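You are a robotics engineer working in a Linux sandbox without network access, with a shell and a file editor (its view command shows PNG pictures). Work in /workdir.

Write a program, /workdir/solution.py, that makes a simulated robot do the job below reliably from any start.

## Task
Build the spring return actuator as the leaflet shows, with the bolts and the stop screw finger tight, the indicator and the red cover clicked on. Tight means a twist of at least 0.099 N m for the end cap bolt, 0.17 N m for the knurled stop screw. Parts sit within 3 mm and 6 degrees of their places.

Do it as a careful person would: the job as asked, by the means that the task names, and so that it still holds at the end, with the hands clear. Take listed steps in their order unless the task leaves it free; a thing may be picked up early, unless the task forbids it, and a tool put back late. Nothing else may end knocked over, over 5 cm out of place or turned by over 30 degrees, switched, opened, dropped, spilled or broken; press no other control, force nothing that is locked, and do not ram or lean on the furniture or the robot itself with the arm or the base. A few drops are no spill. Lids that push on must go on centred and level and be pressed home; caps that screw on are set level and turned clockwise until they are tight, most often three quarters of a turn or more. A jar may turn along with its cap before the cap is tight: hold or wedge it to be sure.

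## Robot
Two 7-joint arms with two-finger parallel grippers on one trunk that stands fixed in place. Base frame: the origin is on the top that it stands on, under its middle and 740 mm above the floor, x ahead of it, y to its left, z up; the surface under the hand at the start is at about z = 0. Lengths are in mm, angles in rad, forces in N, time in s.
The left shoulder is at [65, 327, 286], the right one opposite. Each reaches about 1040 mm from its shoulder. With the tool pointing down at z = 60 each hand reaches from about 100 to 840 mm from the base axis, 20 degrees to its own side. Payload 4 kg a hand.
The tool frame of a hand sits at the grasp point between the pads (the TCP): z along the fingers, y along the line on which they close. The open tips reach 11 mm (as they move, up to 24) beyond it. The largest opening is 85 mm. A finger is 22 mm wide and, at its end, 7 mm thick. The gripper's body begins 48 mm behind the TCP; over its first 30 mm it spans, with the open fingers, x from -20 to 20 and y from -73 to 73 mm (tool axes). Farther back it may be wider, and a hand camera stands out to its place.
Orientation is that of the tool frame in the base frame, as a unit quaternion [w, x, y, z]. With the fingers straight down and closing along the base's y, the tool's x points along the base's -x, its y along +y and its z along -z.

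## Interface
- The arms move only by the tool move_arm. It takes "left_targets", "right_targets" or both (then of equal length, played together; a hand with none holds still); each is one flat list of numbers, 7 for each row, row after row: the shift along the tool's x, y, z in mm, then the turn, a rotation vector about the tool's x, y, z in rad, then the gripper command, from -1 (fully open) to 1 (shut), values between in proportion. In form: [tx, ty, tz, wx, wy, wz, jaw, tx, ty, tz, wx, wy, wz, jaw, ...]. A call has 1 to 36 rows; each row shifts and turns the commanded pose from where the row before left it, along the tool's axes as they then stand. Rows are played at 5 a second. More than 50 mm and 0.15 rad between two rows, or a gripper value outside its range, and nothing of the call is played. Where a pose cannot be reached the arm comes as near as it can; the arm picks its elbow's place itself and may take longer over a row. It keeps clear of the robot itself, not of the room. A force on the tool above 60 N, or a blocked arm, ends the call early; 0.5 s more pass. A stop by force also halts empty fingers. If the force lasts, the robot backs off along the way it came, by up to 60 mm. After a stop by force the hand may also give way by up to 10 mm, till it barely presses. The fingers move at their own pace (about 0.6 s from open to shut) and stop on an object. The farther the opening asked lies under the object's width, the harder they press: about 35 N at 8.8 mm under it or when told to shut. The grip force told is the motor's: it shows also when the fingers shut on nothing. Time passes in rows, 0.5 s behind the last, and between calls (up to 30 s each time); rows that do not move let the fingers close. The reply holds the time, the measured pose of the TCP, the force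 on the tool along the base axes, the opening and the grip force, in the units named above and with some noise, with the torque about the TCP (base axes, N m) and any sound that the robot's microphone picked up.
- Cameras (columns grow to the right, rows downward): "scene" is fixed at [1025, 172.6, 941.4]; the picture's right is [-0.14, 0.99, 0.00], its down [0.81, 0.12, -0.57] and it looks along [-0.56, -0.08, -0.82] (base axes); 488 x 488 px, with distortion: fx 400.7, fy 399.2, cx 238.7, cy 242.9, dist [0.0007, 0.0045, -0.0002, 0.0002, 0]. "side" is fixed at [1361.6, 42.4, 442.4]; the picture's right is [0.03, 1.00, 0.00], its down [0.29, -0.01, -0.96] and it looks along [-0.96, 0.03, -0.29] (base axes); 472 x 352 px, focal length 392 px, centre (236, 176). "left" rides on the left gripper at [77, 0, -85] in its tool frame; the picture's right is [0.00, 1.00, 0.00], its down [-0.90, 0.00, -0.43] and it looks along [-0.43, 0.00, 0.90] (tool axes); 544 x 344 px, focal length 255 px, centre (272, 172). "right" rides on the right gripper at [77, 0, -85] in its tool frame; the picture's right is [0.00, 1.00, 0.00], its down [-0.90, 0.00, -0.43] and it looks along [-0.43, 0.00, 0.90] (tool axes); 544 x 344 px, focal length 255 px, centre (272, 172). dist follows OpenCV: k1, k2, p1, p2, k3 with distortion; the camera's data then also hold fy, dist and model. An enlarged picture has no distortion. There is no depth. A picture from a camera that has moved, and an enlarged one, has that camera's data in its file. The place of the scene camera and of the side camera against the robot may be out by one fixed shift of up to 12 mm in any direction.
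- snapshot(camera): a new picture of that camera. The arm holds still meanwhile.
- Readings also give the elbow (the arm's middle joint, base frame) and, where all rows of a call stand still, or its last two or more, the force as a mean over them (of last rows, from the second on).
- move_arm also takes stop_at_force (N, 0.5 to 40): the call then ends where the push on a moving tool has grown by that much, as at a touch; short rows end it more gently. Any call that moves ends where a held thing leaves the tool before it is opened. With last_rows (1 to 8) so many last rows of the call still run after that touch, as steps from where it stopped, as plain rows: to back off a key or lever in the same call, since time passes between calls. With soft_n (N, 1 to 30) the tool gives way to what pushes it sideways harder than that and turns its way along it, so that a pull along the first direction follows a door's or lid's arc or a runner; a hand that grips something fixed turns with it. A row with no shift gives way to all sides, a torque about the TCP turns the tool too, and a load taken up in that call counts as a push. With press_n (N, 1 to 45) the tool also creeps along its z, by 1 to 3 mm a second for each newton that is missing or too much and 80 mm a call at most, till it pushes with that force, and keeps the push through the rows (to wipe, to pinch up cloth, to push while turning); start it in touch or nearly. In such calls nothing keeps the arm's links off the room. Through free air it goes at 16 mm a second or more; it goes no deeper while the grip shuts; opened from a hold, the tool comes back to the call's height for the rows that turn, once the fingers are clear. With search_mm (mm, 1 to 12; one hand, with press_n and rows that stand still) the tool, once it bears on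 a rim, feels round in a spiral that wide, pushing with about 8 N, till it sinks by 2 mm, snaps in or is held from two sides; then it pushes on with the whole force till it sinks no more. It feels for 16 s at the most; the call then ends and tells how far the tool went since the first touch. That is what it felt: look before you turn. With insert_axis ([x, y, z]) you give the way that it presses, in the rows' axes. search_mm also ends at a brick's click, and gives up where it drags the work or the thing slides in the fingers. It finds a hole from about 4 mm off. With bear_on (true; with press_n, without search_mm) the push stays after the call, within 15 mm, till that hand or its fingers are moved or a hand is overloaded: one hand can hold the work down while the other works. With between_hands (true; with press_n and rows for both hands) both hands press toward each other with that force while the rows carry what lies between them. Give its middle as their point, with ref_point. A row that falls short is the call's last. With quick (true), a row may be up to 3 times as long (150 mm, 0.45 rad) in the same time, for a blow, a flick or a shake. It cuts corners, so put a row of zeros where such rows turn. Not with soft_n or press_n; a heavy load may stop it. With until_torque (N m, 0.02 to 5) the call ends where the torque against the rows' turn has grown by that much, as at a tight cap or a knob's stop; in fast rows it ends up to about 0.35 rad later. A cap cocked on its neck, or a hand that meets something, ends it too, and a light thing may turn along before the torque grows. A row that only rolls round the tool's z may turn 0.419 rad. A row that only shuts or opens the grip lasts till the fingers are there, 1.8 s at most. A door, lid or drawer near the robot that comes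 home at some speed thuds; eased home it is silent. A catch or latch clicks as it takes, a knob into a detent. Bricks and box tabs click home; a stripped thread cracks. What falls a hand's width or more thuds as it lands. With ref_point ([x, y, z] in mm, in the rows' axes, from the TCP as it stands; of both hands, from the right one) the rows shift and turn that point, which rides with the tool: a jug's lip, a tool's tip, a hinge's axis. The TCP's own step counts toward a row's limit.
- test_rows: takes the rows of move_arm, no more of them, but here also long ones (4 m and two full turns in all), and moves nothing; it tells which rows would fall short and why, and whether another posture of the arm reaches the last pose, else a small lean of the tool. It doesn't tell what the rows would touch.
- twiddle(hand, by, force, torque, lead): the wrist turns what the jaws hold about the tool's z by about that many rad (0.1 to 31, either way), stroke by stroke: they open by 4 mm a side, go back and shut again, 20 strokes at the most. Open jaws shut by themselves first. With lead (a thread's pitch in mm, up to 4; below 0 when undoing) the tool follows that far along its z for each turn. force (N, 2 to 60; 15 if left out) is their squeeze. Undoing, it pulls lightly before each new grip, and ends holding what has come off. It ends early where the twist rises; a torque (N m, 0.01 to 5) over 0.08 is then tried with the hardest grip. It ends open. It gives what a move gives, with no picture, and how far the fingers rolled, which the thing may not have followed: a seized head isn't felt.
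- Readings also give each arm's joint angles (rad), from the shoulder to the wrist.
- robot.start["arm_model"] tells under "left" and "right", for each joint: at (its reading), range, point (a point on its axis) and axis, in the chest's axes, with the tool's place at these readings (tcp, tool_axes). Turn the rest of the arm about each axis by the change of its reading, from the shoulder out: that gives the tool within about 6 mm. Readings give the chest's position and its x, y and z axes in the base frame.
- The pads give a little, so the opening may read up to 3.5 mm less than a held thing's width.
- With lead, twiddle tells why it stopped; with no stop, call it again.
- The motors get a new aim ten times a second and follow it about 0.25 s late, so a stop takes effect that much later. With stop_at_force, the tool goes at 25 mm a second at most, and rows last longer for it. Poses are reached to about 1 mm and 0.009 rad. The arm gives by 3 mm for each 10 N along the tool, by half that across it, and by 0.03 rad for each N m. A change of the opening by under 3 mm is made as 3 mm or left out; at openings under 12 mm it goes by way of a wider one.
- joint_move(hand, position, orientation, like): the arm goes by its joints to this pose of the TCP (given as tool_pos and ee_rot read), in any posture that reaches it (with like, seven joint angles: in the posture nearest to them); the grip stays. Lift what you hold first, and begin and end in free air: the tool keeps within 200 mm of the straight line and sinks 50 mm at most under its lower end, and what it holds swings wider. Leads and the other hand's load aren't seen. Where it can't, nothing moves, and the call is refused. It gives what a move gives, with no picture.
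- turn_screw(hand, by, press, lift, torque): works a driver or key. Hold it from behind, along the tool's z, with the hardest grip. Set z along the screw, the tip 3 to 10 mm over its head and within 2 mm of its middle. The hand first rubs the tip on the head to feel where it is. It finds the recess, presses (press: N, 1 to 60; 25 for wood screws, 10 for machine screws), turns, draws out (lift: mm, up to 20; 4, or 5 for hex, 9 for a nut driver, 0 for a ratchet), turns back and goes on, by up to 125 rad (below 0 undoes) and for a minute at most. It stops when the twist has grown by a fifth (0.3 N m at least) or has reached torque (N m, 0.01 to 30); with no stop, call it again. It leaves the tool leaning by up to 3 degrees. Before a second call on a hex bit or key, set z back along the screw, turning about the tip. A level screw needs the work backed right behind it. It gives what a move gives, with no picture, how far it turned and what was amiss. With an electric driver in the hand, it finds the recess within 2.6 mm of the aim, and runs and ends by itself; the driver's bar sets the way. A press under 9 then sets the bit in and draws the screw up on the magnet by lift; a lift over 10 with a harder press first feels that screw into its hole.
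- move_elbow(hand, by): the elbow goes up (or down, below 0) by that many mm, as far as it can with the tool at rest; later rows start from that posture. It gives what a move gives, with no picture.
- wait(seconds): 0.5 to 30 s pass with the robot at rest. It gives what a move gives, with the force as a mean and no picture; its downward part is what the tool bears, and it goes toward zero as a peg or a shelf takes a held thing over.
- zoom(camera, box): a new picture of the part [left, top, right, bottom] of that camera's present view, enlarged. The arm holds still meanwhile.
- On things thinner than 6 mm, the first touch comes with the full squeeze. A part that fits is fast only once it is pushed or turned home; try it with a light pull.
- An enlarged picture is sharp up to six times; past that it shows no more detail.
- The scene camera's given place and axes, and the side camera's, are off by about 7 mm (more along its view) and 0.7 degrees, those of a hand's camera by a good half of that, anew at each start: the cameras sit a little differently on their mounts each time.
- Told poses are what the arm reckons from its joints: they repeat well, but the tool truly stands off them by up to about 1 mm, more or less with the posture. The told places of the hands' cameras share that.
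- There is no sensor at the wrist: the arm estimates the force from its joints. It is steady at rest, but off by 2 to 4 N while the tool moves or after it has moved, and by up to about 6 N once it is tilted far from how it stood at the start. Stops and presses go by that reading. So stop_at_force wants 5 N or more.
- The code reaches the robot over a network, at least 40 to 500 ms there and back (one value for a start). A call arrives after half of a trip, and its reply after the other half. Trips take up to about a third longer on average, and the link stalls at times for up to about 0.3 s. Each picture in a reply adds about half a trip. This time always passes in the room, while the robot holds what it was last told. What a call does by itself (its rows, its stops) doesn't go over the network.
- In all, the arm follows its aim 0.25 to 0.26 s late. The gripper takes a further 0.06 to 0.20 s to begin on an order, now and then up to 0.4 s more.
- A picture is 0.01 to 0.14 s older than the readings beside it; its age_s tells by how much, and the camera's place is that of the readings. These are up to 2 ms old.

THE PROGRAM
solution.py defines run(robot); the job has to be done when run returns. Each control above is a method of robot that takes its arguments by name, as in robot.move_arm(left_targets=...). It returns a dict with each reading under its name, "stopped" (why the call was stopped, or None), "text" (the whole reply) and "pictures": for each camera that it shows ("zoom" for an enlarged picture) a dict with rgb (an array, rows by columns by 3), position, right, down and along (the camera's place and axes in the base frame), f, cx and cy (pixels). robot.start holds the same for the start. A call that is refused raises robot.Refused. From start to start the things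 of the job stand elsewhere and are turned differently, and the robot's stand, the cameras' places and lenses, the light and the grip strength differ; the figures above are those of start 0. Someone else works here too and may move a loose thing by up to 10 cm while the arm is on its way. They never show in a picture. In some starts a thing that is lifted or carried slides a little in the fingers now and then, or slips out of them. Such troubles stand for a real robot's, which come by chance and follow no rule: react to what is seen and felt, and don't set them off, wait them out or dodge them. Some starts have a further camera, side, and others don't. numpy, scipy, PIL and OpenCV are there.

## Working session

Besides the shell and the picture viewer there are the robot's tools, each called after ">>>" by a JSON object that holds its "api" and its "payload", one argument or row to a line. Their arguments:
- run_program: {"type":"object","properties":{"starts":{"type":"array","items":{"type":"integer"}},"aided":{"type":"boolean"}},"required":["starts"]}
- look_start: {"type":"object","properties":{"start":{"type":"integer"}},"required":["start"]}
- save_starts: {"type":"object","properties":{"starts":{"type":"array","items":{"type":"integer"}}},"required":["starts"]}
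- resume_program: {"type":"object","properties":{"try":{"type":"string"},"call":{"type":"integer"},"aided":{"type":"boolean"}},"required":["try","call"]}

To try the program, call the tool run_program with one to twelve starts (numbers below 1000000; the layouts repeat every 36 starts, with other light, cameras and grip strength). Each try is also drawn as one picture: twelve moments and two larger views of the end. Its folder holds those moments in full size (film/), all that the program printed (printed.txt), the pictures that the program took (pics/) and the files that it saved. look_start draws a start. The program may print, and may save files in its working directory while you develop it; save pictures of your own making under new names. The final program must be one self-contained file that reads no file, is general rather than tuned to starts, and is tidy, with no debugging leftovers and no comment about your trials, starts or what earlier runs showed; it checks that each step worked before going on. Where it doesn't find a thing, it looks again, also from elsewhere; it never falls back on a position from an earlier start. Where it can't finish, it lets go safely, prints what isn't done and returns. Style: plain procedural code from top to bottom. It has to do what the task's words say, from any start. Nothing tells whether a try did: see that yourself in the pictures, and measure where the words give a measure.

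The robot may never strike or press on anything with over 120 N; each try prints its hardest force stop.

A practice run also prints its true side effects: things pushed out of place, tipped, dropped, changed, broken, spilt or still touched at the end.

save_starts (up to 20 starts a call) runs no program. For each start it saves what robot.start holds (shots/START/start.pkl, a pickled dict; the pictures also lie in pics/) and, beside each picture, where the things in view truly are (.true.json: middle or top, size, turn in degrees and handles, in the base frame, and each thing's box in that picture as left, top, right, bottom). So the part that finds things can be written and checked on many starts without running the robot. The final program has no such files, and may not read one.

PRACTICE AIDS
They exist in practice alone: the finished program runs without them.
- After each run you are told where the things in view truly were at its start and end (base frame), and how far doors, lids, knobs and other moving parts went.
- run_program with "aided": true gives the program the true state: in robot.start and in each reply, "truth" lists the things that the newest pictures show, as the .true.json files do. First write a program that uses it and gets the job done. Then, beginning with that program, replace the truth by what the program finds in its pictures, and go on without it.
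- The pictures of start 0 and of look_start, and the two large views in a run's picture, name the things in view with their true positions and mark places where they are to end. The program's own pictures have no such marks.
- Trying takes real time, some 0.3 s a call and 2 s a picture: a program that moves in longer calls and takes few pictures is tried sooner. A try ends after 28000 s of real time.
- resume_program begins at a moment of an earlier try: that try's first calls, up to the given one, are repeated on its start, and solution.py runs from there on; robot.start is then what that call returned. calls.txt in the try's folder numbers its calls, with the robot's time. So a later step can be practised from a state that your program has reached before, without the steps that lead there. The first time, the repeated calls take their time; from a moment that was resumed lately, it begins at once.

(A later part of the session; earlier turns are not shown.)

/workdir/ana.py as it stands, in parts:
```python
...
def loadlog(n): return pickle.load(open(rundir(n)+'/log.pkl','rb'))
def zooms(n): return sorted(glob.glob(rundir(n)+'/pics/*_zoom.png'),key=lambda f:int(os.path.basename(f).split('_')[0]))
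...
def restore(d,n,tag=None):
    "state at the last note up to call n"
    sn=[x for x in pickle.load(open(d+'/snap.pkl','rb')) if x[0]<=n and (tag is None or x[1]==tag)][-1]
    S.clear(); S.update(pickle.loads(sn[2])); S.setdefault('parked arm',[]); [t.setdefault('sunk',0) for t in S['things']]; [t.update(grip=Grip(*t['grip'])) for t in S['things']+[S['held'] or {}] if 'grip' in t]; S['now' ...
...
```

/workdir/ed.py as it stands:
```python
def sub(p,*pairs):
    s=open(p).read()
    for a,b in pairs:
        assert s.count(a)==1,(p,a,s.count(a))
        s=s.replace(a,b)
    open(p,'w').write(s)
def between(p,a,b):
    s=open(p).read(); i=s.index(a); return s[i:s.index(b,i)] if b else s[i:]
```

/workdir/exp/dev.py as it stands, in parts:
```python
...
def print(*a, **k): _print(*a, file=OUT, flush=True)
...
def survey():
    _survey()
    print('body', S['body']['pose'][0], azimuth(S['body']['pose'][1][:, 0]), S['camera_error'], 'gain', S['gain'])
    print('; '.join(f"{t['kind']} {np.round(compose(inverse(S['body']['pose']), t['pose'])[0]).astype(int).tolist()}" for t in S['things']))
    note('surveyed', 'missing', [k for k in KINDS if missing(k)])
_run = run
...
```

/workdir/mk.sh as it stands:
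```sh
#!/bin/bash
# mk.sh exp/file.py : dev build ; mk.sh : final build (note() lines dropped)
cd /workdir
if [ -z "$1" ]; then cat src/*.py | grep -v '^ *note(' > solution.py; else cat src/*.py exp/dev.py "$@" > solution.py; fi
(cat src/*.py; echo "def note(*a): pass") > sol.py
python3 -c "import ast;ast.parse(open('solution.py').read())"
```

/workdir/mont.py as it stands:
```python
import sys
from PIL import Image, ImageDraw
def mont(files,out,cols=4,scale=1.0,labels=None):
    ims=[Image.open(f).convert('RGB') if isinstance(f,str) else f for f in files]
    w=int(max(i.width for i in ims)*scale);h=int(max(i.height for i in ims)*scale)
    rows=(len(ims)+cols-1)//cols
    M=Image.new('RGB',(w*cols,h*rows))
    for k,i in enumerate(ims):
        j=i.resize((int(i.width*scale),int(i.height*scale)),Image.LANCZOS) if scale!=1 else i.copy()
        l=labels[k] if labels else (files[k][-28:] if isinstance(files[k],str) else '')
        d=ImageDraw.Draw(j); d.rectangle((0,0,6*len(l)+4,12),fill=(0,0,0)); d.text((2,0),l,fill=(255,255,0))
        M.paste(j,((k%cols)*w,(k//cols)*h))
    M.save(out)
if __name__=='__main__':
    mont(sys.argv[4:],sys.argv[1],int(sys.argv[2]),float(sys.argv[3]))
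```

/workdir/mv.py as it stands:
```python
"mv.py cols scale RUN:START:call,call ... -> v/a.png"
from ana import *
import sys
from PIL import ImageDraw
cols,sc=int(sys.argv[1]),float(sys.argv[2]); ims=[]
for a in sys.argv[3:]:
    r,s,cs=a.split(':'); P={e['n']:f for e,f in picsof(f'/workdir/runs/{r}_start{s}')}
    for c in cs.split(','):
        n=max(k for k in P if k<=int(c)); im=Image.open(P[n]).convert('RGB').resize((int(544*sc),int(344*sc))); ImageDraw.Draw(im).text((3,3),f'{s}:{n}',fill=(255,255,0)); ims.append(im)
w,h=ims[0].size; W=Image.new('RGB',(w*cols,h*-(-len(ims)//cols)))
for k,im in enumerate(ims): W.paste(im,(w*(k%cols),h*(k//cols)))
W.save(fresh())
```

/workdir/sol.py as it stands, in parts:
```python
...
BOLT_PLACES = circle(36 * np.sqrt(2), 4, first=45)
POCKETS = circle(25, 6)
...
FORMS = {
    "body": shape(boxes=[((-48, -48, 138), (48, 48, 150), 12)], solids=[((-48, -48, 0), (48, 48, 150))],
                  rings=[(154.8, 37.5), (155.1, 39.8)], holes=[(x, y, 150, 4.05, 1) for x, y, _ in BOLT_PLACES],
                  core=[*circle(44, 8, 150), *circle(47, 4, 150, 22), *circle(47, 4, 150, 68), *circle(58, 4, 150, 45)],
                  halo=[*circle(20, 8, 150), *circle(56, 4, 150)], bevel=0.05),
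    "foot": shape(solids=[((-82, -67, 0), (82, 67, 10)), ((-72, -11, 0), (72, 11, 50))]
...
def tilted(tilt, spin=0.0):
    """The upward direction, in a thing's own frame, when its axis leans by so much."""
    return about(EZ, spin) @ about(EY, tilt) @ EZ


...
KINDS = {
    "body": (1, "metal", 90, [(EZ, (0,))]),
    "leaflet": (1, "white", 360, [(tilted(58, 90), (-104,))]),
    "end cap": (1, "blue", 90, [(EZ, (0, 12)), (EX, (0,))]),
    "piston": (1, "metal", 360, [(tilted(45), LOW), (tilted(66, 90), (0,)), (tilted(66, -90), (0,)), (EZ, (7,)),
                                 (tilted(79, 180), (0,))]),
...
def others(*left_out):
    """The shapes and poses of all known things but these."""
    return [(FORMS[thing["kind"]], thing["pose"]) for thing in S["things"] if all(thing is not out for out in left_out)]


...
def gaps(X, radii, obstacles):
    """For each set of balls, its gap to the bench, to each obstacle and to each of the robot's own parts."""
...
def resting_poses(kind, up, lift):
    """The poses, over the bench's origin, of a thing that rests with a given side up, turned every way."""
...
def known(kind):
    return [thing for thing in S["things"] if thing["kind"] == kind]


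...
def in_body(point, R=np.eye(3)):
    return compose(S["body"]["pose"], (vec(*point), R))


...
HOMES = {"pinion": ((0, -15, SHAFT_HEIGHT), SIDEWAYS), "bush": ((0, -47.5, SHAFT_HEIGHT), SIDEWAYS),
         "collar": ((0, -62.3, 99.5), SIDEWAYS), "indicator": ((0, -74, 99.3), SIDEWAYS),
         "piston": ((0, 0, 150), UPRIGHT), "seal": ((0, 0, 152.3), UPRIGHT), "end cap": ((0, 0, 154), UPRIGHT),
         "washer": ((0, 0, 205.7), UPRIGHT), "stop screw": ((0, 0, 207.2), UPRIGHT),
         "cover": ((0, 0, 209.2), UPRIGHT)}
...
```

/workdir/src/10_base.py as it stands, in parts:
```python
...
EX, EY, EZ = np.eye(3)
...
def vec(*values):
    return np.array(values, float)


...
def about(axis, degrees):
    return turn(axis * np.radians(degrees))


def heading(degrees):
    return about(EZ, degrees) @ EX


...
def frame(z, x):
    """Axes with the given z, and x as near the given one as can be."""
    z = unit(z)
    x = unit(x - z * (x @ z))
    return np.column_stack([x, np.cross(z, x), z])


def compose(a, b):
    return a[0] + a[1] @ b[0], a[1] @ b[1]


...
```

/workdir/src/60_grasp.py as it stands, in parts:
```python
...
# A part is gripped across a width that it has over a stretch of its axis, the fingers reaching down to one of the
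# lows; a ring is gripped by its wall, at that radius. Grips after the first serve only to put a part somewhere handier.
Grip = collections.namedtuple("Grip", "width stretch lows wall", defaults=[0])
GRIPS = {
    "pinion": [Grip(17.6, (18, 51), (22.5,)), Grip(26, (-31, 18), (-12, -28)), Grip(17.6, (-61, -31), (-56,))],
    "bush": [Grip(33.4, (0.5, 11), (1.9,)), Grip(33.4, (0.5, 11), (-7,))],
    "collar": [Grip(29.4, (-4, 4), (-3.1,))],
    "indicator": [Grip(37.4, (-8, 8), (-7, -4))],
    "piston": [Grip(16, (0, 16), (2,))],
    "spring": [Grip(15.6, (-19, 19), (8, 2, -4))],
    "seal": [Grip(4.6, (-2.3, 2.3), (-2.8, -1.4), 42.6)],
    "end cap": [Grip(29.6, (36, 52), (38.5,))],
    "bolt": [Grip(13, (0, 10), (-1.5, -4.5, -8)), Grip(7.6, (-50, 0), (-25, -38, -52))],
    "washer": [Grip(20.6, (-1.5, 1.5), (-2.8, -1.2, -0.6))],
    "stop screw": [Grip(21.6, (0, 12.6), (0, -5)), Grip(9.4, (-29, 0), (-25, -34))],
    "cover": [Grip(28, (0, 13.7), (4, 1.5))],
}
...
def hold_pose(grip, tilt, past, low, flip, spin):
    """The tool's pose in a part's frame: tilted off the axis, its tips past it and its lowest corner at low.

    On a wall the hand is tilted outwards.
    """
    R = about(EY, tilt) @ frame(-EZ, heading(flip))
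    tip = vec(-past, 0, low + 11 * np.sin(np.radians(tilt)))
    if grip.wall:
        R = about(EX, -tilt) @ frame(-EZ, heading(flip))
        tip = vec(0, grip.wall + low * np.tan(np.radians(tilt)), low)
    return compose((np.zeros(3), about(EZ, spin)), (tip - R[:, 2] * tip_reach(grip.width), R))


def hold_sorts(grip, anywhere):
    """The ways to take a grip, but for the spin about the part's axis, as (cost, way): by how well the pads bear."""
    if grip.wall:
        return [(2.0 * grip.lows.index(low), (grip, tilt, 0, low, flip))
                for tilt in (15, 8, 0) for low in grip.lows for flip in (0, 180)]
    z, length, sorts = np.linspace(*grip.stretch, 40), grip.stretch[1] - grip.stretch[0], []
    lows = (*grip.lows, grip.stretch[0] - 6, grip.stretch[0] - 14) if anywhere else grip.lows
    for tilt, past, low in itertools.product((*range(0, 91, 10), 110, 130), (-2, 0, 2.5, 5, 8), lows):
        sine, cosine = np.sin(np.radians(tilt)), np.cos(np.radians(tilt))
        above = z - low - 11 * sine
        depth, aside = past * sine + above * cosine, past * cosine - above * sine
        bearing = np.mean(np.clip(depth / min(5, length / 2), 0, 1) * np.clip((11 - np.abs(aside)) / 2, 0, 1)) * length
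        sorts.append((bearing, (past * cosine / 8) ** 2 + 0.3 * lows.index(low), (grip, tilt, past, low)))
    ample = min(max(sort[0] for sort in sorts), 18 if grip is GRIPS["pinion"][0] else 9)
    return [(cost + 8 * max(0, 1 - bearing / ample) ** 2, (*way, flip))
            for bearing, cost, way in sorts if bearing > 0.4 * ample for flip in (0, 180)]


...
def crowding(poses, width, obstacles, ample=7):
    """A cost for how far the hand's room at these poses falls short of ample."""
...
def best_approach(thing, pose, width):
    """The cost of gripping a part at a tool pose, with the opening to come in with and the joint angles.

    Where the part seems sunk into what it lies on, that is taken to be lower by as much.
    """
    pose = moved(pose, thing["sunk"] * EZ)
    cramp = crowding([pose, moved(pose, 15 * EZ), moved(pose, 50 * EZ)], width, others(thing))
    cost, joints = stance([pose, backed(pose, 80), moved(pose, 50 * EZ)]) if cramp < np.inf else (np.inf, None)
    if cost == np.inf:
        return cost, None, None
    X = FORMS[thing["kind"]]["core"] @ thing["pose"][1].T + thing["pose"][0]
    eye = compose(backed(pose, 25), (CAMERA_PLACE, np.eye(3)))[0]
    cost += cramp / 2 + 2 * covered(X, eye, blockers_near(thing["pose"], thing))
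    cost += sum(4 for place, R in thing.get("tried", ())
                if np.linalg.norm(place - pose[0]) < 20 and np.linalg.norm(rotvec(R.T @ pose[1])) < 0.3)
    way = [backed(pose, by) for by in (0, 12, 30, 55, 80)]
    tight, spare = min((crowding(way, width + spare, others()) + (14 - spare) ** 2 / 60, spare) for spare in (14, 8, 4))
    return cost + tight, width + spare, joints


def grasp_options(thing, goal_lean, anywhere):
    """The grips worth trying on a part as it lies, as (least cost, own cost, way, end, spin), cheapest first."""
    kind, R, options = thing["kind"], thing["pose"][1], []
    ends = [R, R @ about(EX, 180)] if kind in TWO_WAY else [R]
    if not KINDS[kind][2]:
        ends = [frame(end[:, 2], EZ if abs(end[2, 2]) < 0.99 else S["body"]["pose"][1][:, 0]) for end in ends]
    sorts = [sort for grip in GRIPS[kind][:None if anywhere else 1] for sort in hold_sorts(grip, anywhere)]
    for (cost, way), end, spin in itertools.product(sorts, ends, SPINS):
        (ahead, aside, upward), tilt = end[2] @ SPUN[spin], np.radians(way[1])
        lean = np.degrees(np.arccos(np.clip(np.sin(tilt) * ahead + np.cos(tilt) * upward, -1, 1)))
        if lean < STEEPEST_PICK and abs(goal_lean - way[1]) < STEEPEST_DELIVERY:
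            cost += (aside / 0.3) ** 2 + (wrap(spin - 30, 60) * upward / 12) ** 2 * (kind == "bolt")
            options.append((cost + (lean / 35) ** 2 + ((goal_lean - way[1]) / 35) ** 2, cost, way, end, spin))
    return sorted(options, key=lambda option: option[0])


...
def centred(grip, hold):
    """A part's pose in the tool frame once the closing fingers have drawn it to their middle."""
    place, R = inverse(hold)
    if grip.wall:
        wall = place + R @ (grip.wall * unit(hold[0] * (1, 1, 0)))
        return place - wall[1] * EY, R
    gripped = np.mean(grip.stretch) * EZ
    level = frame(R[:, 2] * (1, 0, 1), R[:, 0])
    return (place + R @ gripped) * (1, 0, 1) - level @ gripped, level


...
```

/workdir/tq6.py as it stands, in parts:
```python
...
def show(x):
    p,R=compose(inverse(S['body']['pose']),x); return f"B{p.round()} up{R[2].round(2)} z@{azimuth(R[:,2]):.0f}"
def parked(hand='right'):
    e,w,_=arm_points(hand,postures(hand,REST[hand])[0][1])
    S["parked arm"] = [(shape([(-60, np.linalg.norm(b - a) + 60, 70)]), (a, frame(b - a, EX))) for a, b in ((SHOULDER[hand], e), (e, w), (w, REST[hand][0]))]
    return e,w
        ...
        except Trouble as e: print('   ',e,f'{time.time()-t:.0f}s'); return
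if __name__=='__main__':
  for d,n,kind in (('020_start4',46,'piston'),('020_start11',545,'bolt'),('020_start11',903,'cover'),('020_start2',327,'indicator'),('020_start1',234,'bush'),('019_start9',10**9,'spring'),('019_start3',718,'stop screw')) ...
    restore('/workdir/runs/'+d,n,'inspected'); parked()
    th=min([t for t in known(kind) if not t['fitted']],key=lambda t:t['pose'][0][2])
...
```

View /workdir/v/a.png

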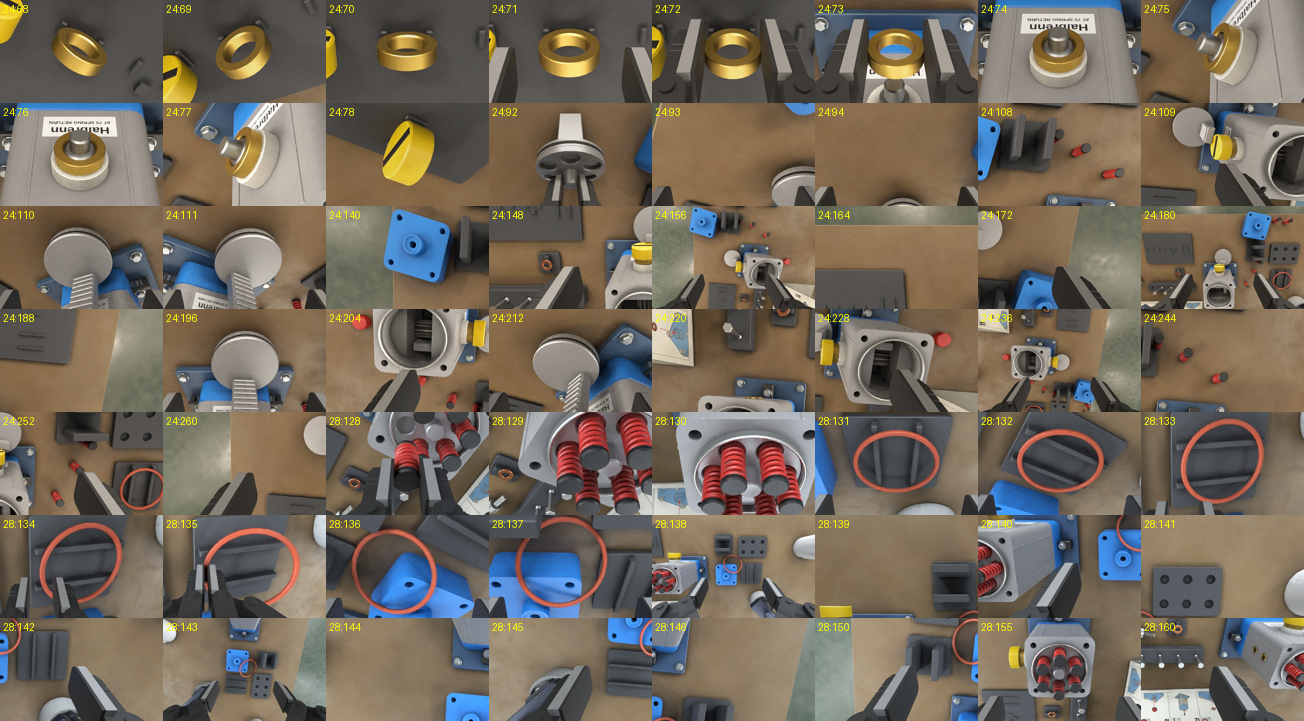

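```bash
cd /workdir; export OMP_NUM_THREADS=1; python3 - <<'E'
from ed import sub
sub('src/60_grasp.py',
('''# lows; a ring is gripped by its wall, at that radius. Grips after the first serve only to put a part somewhere handier.
Grip = collections.namedtuple("Grip", "width stretch lows wall", defaults=[0])
''','''# lows; a ring is gripped by its wall, at that radius. Grips after the first serve only to put a part somewhere handier,
# and so do those from end to end.
Grip = collections.namedtuple("Grip", "width stretch lows wall endwise", defaults=[0, False])


def end_to_end(z0, z1):
    return Grip(z1 - z0, (z0, z1), (), endwise=True)


'''),
('''Grip(33.4, (0.5, 11), (-7,))],''','''Grip(33.4, (0.5, 11), (-7,)), end_to_end(-11, 11)],'''),
('''[Grip(29.4, (-4, 4), (-3.1,))]''','''[Grip(29.4, (-4, 4), (-3.1,)), end_to_end(-4, 4)]'''),
('''[Grip(37.4, (-8, 8), (-7, -4))]''','''[Grip(37.4, (-8, 8), (-7, -4)), end_to_end(-8, 8)]'''),
('''[Grip(16, (0, 16), (2,))]''','''[Grip(16, (0, 16), (2,)), Grip(74.2, (-16, 0), (-14,))]'''),
('''[Grip(15.6, (-19, 19), (8, 2, -4))]''','''[Grip(15.6, (-19, 19), (8, 2, -4)), end_to_end(-19, 19)]'''),
('''Grip(7.6, (-50, 0), (-25, -38, -52))]''','''Grip(7.6, (-50, 0), (-25, -38, -52)), end_to_end(-50, 10)]'''),
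('''Grip(9.4, (-29, 0), (-25, -34))]''','''Grip(9.4, (-29, 0), (-25, -34)), end_to_end(-29, 12.6)]'''),
('''[Grip(28, (0, 13.7), (4, 1.5))]''','''[Grip(28, (0, 13.7), (4, 1.5)), end_to_end(0, 15)]'''),
('''    On a wall the hand is tilted outwards.
''','''    On a wall the hand is tilted outwards; from end to end, low is how far aside of the axis it grips.
'''),
('''        tip = vec(0, grip.wall + low * np.tan(np.radians(tilt)), low)
''','''        tip = vec(0, grip.wall + low * np.tan(np.radians(tilt)), low)
    if grip.endwise:
        R = about(EY, tilt) @ frame(-EZ, heading(flip + 90))
        tip = vec(-past, low, np.mean(grip.stretch))
'''),
('''    z, length, sorts = np.linspace''','''    if grip.endwise:
        return [(2.0 + (aside / 7) ** 2 + ((past - 5) / 4) ** 2, (grip, 90, past, aside, flip))
                for past in (1.5, 3, 5) for aside in (0, -7, 7) for flip in (0, 180)]
    z, length, sorts = np.linspace'''),
('''(*range(0, 91, 10), 110, 130)''','''(*range(0, 91, 10), 110, 130, 150)'''),
('''            cost += (aside / 0.3) ** 2 + (wrap''','''            slope = upward if way[0].endwise else aside
            cost += (slope / 0.3) ** 2 + (wrap'''),
('''    level = frame(R[:, 2] * (1, 0, 1), R[:, 0])''','''    level = frame(R[:, 2] * (EY if grip.endwise else 1 - EY), R[:, 0])'''),
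('''    tight, spare = min((crowding(way, width + spare, others()) + (14 - spare) ** 2 / 60, spare) for spare in (14, 8, 4))''',
'''    tight, spare = min((crowding(way, width + spare, others()) + (14 - spare) ** 2 / 60, spare)
                       for spare in (min(14, 85 - width), 8, 4))'''))
E
./mk.sh /dev/null; cat > mc.py <<'E'
from tq6 import *
import sys
RUNS=['025_start40','025_start55','025_start36','025_start43','025_start47','025_start42']
def stage(kind):
    "put earlier parts into the assembly"
    order=['pinion','bush','collar','indicator','piston','spring','seal','end cap','bolt','washer','stop screw','cover']
    for k in order[:order.index(kind)]:
        for i,t in enumerate(known(k)):
            t['pose']=in_body(*HOMES[k]) if k in HOMES else in_body(POCKETS[i]+163*EZ) if k=='spring' else in_body(BOLT_PLACES[i]+190*EZ); t['fitted']=True; t['home']=t['pose']
def sample_pose(kind,rng,th,ups=None):
    ups=ups or [u for u,l in KINDS[kind][3] if 0 in l]
    while True:
        up=ups[rng.integers(len(ups))]; z,R=resting_poses(kind,up,0)[0]; R=about(EZ,rng.uniform(0,360))@R
        p=in_body((rng.uniform(-350,350),rng.uniform(-220,150),0))[0]*(1,1,0)+z
        X=np.concatenate([FORMS[kind]['skin'],FORMS[kind]['corners']])@R.T
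        gap=lambda p:gaps(X+p,np.zeros(len(X)),others(th))[1:].min()
        if gap(p)<0.5: continue
        if rng.random()<0.7:
            d=heading(rng.uniform(0,360)); q=p.copy()
            for _ in range(60):
                g=gap(q)
                if g<1: return q,R
                q=q+d*max(g-0.5,0.4)
                if np.linalg.norm(q-p)>200: break
            continue
        return p,R
def feasible(th,hand='left',endwise=True,pick=56,limit=14):
    sol.STEEPEST_PICK=pick; st=sol.stance; sol.stance=lambda poses,h=hand:st(poses,h); parked('right' if hand=='left' else 'left')
    try:
        seen=set()
        for gl in (90,):
            for least,cost,way,end,spin in grasp_options(th,gl,True):
                if (way[0].endwise and not endwise) or cost>9: continue
                c=best_approach(th,compose((th['pose'][0],end),hold_pose(*way,spin)),way[0].width)[0]
                if c+cost<30: return True
        return False
    finally: sol.stance=st
if __name__=='__main__':
  rng=np.random.default_rng(int(sys.argv[1]))
  for kind in sys.argv[3:]:
    kind=kind.replace('_',' '); res=[]; t0=time.time()
    for n in range(int(sys.argv[2])):
        restore('/workdir/runs/'+RUNS[n%6],60,'surveyed'); parked(); stage(kind); th=known(kind)[0]; th['sunk']=0
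        th['pose']=sample_pose(kind,rng,th,[tilted(151,180)] if kind=='piston' else None)
        r='base' if feasible(th,endwise=False) else 'endwise' if feasible(th) else 'steep' if feasible(th,pick=76) else 'right' if feasible(th,'right',pick=76) else 'NONE'
        res.append(r)
        if r not in('base','endwise'): print('   ',r,show(th['pose']),flush=True)
    print(kind,collections.Counter(res),f'{time.time()-t0:.0f}s',flush=True)
E
(timeout 560 python3 mc.py 1 24 spring collar piston cover > /tmp/a.txt 2>&1 & timeout 560 python3 mc.py 2 24 bolt washer stop_screw pinion > /tmp/b.txt 2>&1; wait); cat /tmp/a.txt /tmp/b.txt
```

```text
spring Counter({'base': 23, 'endwise': 1}) 38s
    NONE B[-246. -189.    4.] up[0. 0. 1.] z@0
    right B[108. 139.  15.] up[1. 0. 0.] z@85
    NONE B[-33. -83.   4.] up[0. 0. 1.] z@0
    NONE B[ 111. -115.    4.] up[0. 0. 1.] z@0
collar Counter({'base': 18, 'NONE': 3, 'endwise': 2, 'right': 1}) 201s
    right B[ -13. -100.   18.] up[-0.48  0.   -0.87] z@122
    right B[ 23. 141.  18.] up[-0.48  0.   -0.87] z@-137
piston Counter({'base': 22, 'right': 2}) 45s
    right B[-61.  82.   0.] up[0. 0. 1.] z@0
cover Counter({'base': 22, 'endwise': 1, 'right': 1}) 110s
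    right B[-30. 112.   6.] up[1.   0.   0.05] z@-152
    right B[-26.  80.   6.] up[1.   0.   0.05] z@-119
bolt Counter({'base': 21, 'right': 2, 'endwise': 1}) 123s
    NONE B[-111. -103.    2.] up[0. 0. 1.] z@0
    NONE B[ 81. -78.   2.] up[0. 0. 1.] z@0
    NONE B[-212.  -64.    2.] up[0. 0. 1.] z@0
    right B[-87. 146.   2.] up[0. 0. 1.] z@0
    NONE B[108. 189.   2.] up[0. 0. 1.] z@0
```

```bash
cd /workdir; cat /tmp/b.txt | tail -5; diff <(cat bak/src_A/*.py) <(cat src/*.py) | grep -c '^[<>]'
```

```text
    NONE B[-111. -103.    2.] up[0. 0. 1.] z@0
    NONE B[ 81. -78.   2.] up[0. 0. 1.] z@0
    NONE B[-212.  -64.    2.] up[0. 0. 1.] z@0
    right B[-87. 146.   2.] up[0. 0. 1.] z@0
    NONE B[108. 189.   2.] up[0. 0. 1.] z@0
45
```

```bash
cd /workdir; export OMP_NUM_THREADS=1; grep -hE "inspected cover|set up cover" runs/025_start{39,40,42,43,44,55}/notes.txt | cut -c1-120 | head -30; ls runs/025_start39/pics | wc -l; python3 - <<'E'
from ana import *
L=[e for e in loadlog('/workdir/runs/025_start39') if e['name']=='zoom']; print(len(L),len(zooms('/workdir/runs/025_start39')), zooms('/workdir/runs/025_start39')[-1])
E
```

```text
[2722 t=5250] inspected cover B[  52.44 -126.41   -0.65] T0.0 z@-110 x@-45.7 0.97 0.97
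[2742 t=5279] inspected cover B[  44.93 -175.98   19.62] T180.0 z@44 x@-44.6 0.99 0.99
[2771 t=5324] inspected cover B[  39.53 -175.17    0.69] T0.0 z@101 x@-45.7 0.94 0.98
[2822 t=5435] inspected cover B[  39.69 -175.      0.74] T0.0 z@-99 x@-45.7 0.94 0.97
[2873 t=5554] inspected cover B[  39.39 -175.02    0.77] T0.0 z@-83 x@0.0 0.95 0.96
[2924 t=5672] inspected cover B[  39.6  -173.88    0.62] T0.0 z@-90 x@-45.7 0.95 0.98
[2975 t=5785] inspected cover B[  39.05 -173.49    0.73] T0.0 z@76 x@-45.7 0.94 0.97
[3026 t=5908] inspected cover B[  39.47 -173.14    0.57] T0.0 z@-109 x@0.3 0.95 0.97
[3079 t=6045] inspected cover B[  39.68 -173.38    0.67] T0.0 z@135 x@0.0 0.94 0.95
[3130 t=6158] inspected cover B[  39.28 -172.78    0.55] T0.0 z@-83 x@-45.7 0.93 0.98
[996 t=1745] inspected cover B[400.12 -14.46  19.27] T180.0 z@-144 x@-44.5 0.61 0.60
[996 t=1745] set up cover (130, 2.5, 1.5, 0, 315, 28) B[-150.33    8.96   14.  ] T90.0 z@45 x@-45.1 6.30
[1024 t=1791] inspected cover B[-136.62   22.     13.76] T90.0 z@-135 x@135.2 0.95 0.96
[1073 t=1856] inspected cover B[-52.52  98.72   0.87] T0.0 z@-174 x@-45.6 0.93 0.94
[1123 t=1971] inspected cover B[-52.49  98.46   0.75] T0.0 z@170 x@-45.6 0.92 0.95
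[1178 t=2123] inspected cover B[-53.32  98.17   0.76] T0.0 z@81 x@-0.2 0.91 0.92
[1226 t=2233] inspected cover B[-53.51  98.42   0.98] T0.0 z@-175 x@-0.0 0.92 0.96
[1276 t=2345] inspected cover B[-53.63  97.9    0.93] T0.0 z@-48 x@-45.6 0.92 0.93
[1332 t=2460] inspected cover B[-41.64 -28.88 203.98] T90.0 z@86 x@-3.5 0.83 0.83
[1081 t=1960] inspected cover B[ 38.28 114.62  -1.  ] T0.0 z@-46 x@-45.6 0.87 0.90
[1103 t=1997] inspected cover B[ 39.68 113.22  -1.15] T0.0 z@25 x@-45.7 0.95 0.95
[1762 t=3503] inspected cover B[282.1  -48.88  -0.11] T0.0 z@46 x@-45.6 0.97 0.97
[1782 t=3536] inspected cover B[282.55 -48.7    0.02] T0.0 z@-86 x@-45.6 0.96 0.97
[1138 t=2010] inspected cover B[392.02   7.08  -0.33] T0.0 z@-139 x@-45.7 0.98 0.98
[1183 t=2076] inspected cover B[  73.99 -104.43    0.75] T0.0 z@-74 x@-45.7 0.94 0.98
[1236 t=2190] inspected cover B[  74.44 -104.26    1.06] T0.0 z@-10 x@0.1 0.95 0.97
[1289 t=2304] inspected cover B[  74.55 -103.7     0.68] T0.0 z@105 x@0.1 0.94 0.97
[1342 t=2421] inspected cover B[  74.88 -103.43    1.05] T0.0 z@133 x@-0.0 0.95 0.98
[1393 t=2535] inspected cover B[  75.3  -103.56    0.91] T0.0 z@-21 x@-45.7 0.94 0.98
[1444 t=2652] inspected cover B[  75.01 -103.56    1.05] T0.0 z@-64 x@0.0 0.95 0.98
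3608
1800 1800 /workdir/runs/025_start39/pics/3243_zoom.png
```

```bash
cd /workdir; export OMP_NUM_THREADS=1; python3 mv.py 4 0.6 025:44:1136,1138,1180,1183 025:40:993,996,1070,1073;  grep -E "cover" runs/025_start44/notes.txt | tail -5 | cut -c1-140
```

```text
[1612 t=2963] slide cover [ 0.13 -0.22  0.33] [0.13 0.07 0.  ] 0.89 0.97
[1614 t=2966] guarded cover -1.00 None
[1623 t=2981] measured cover [ 0.07  0.04 -0.14] [ 0.16 -0.24 -0.  ] 0.95
[1630 t=2995] pushed cover -1.60 B[  0.     0.   248.44] T180.0 z@-134 x@15.0
[1636 t=3002] measured cover [ 0.68 -0.77 -0.07] [ 0.06 -0.04 -0.  ] 0.78
```

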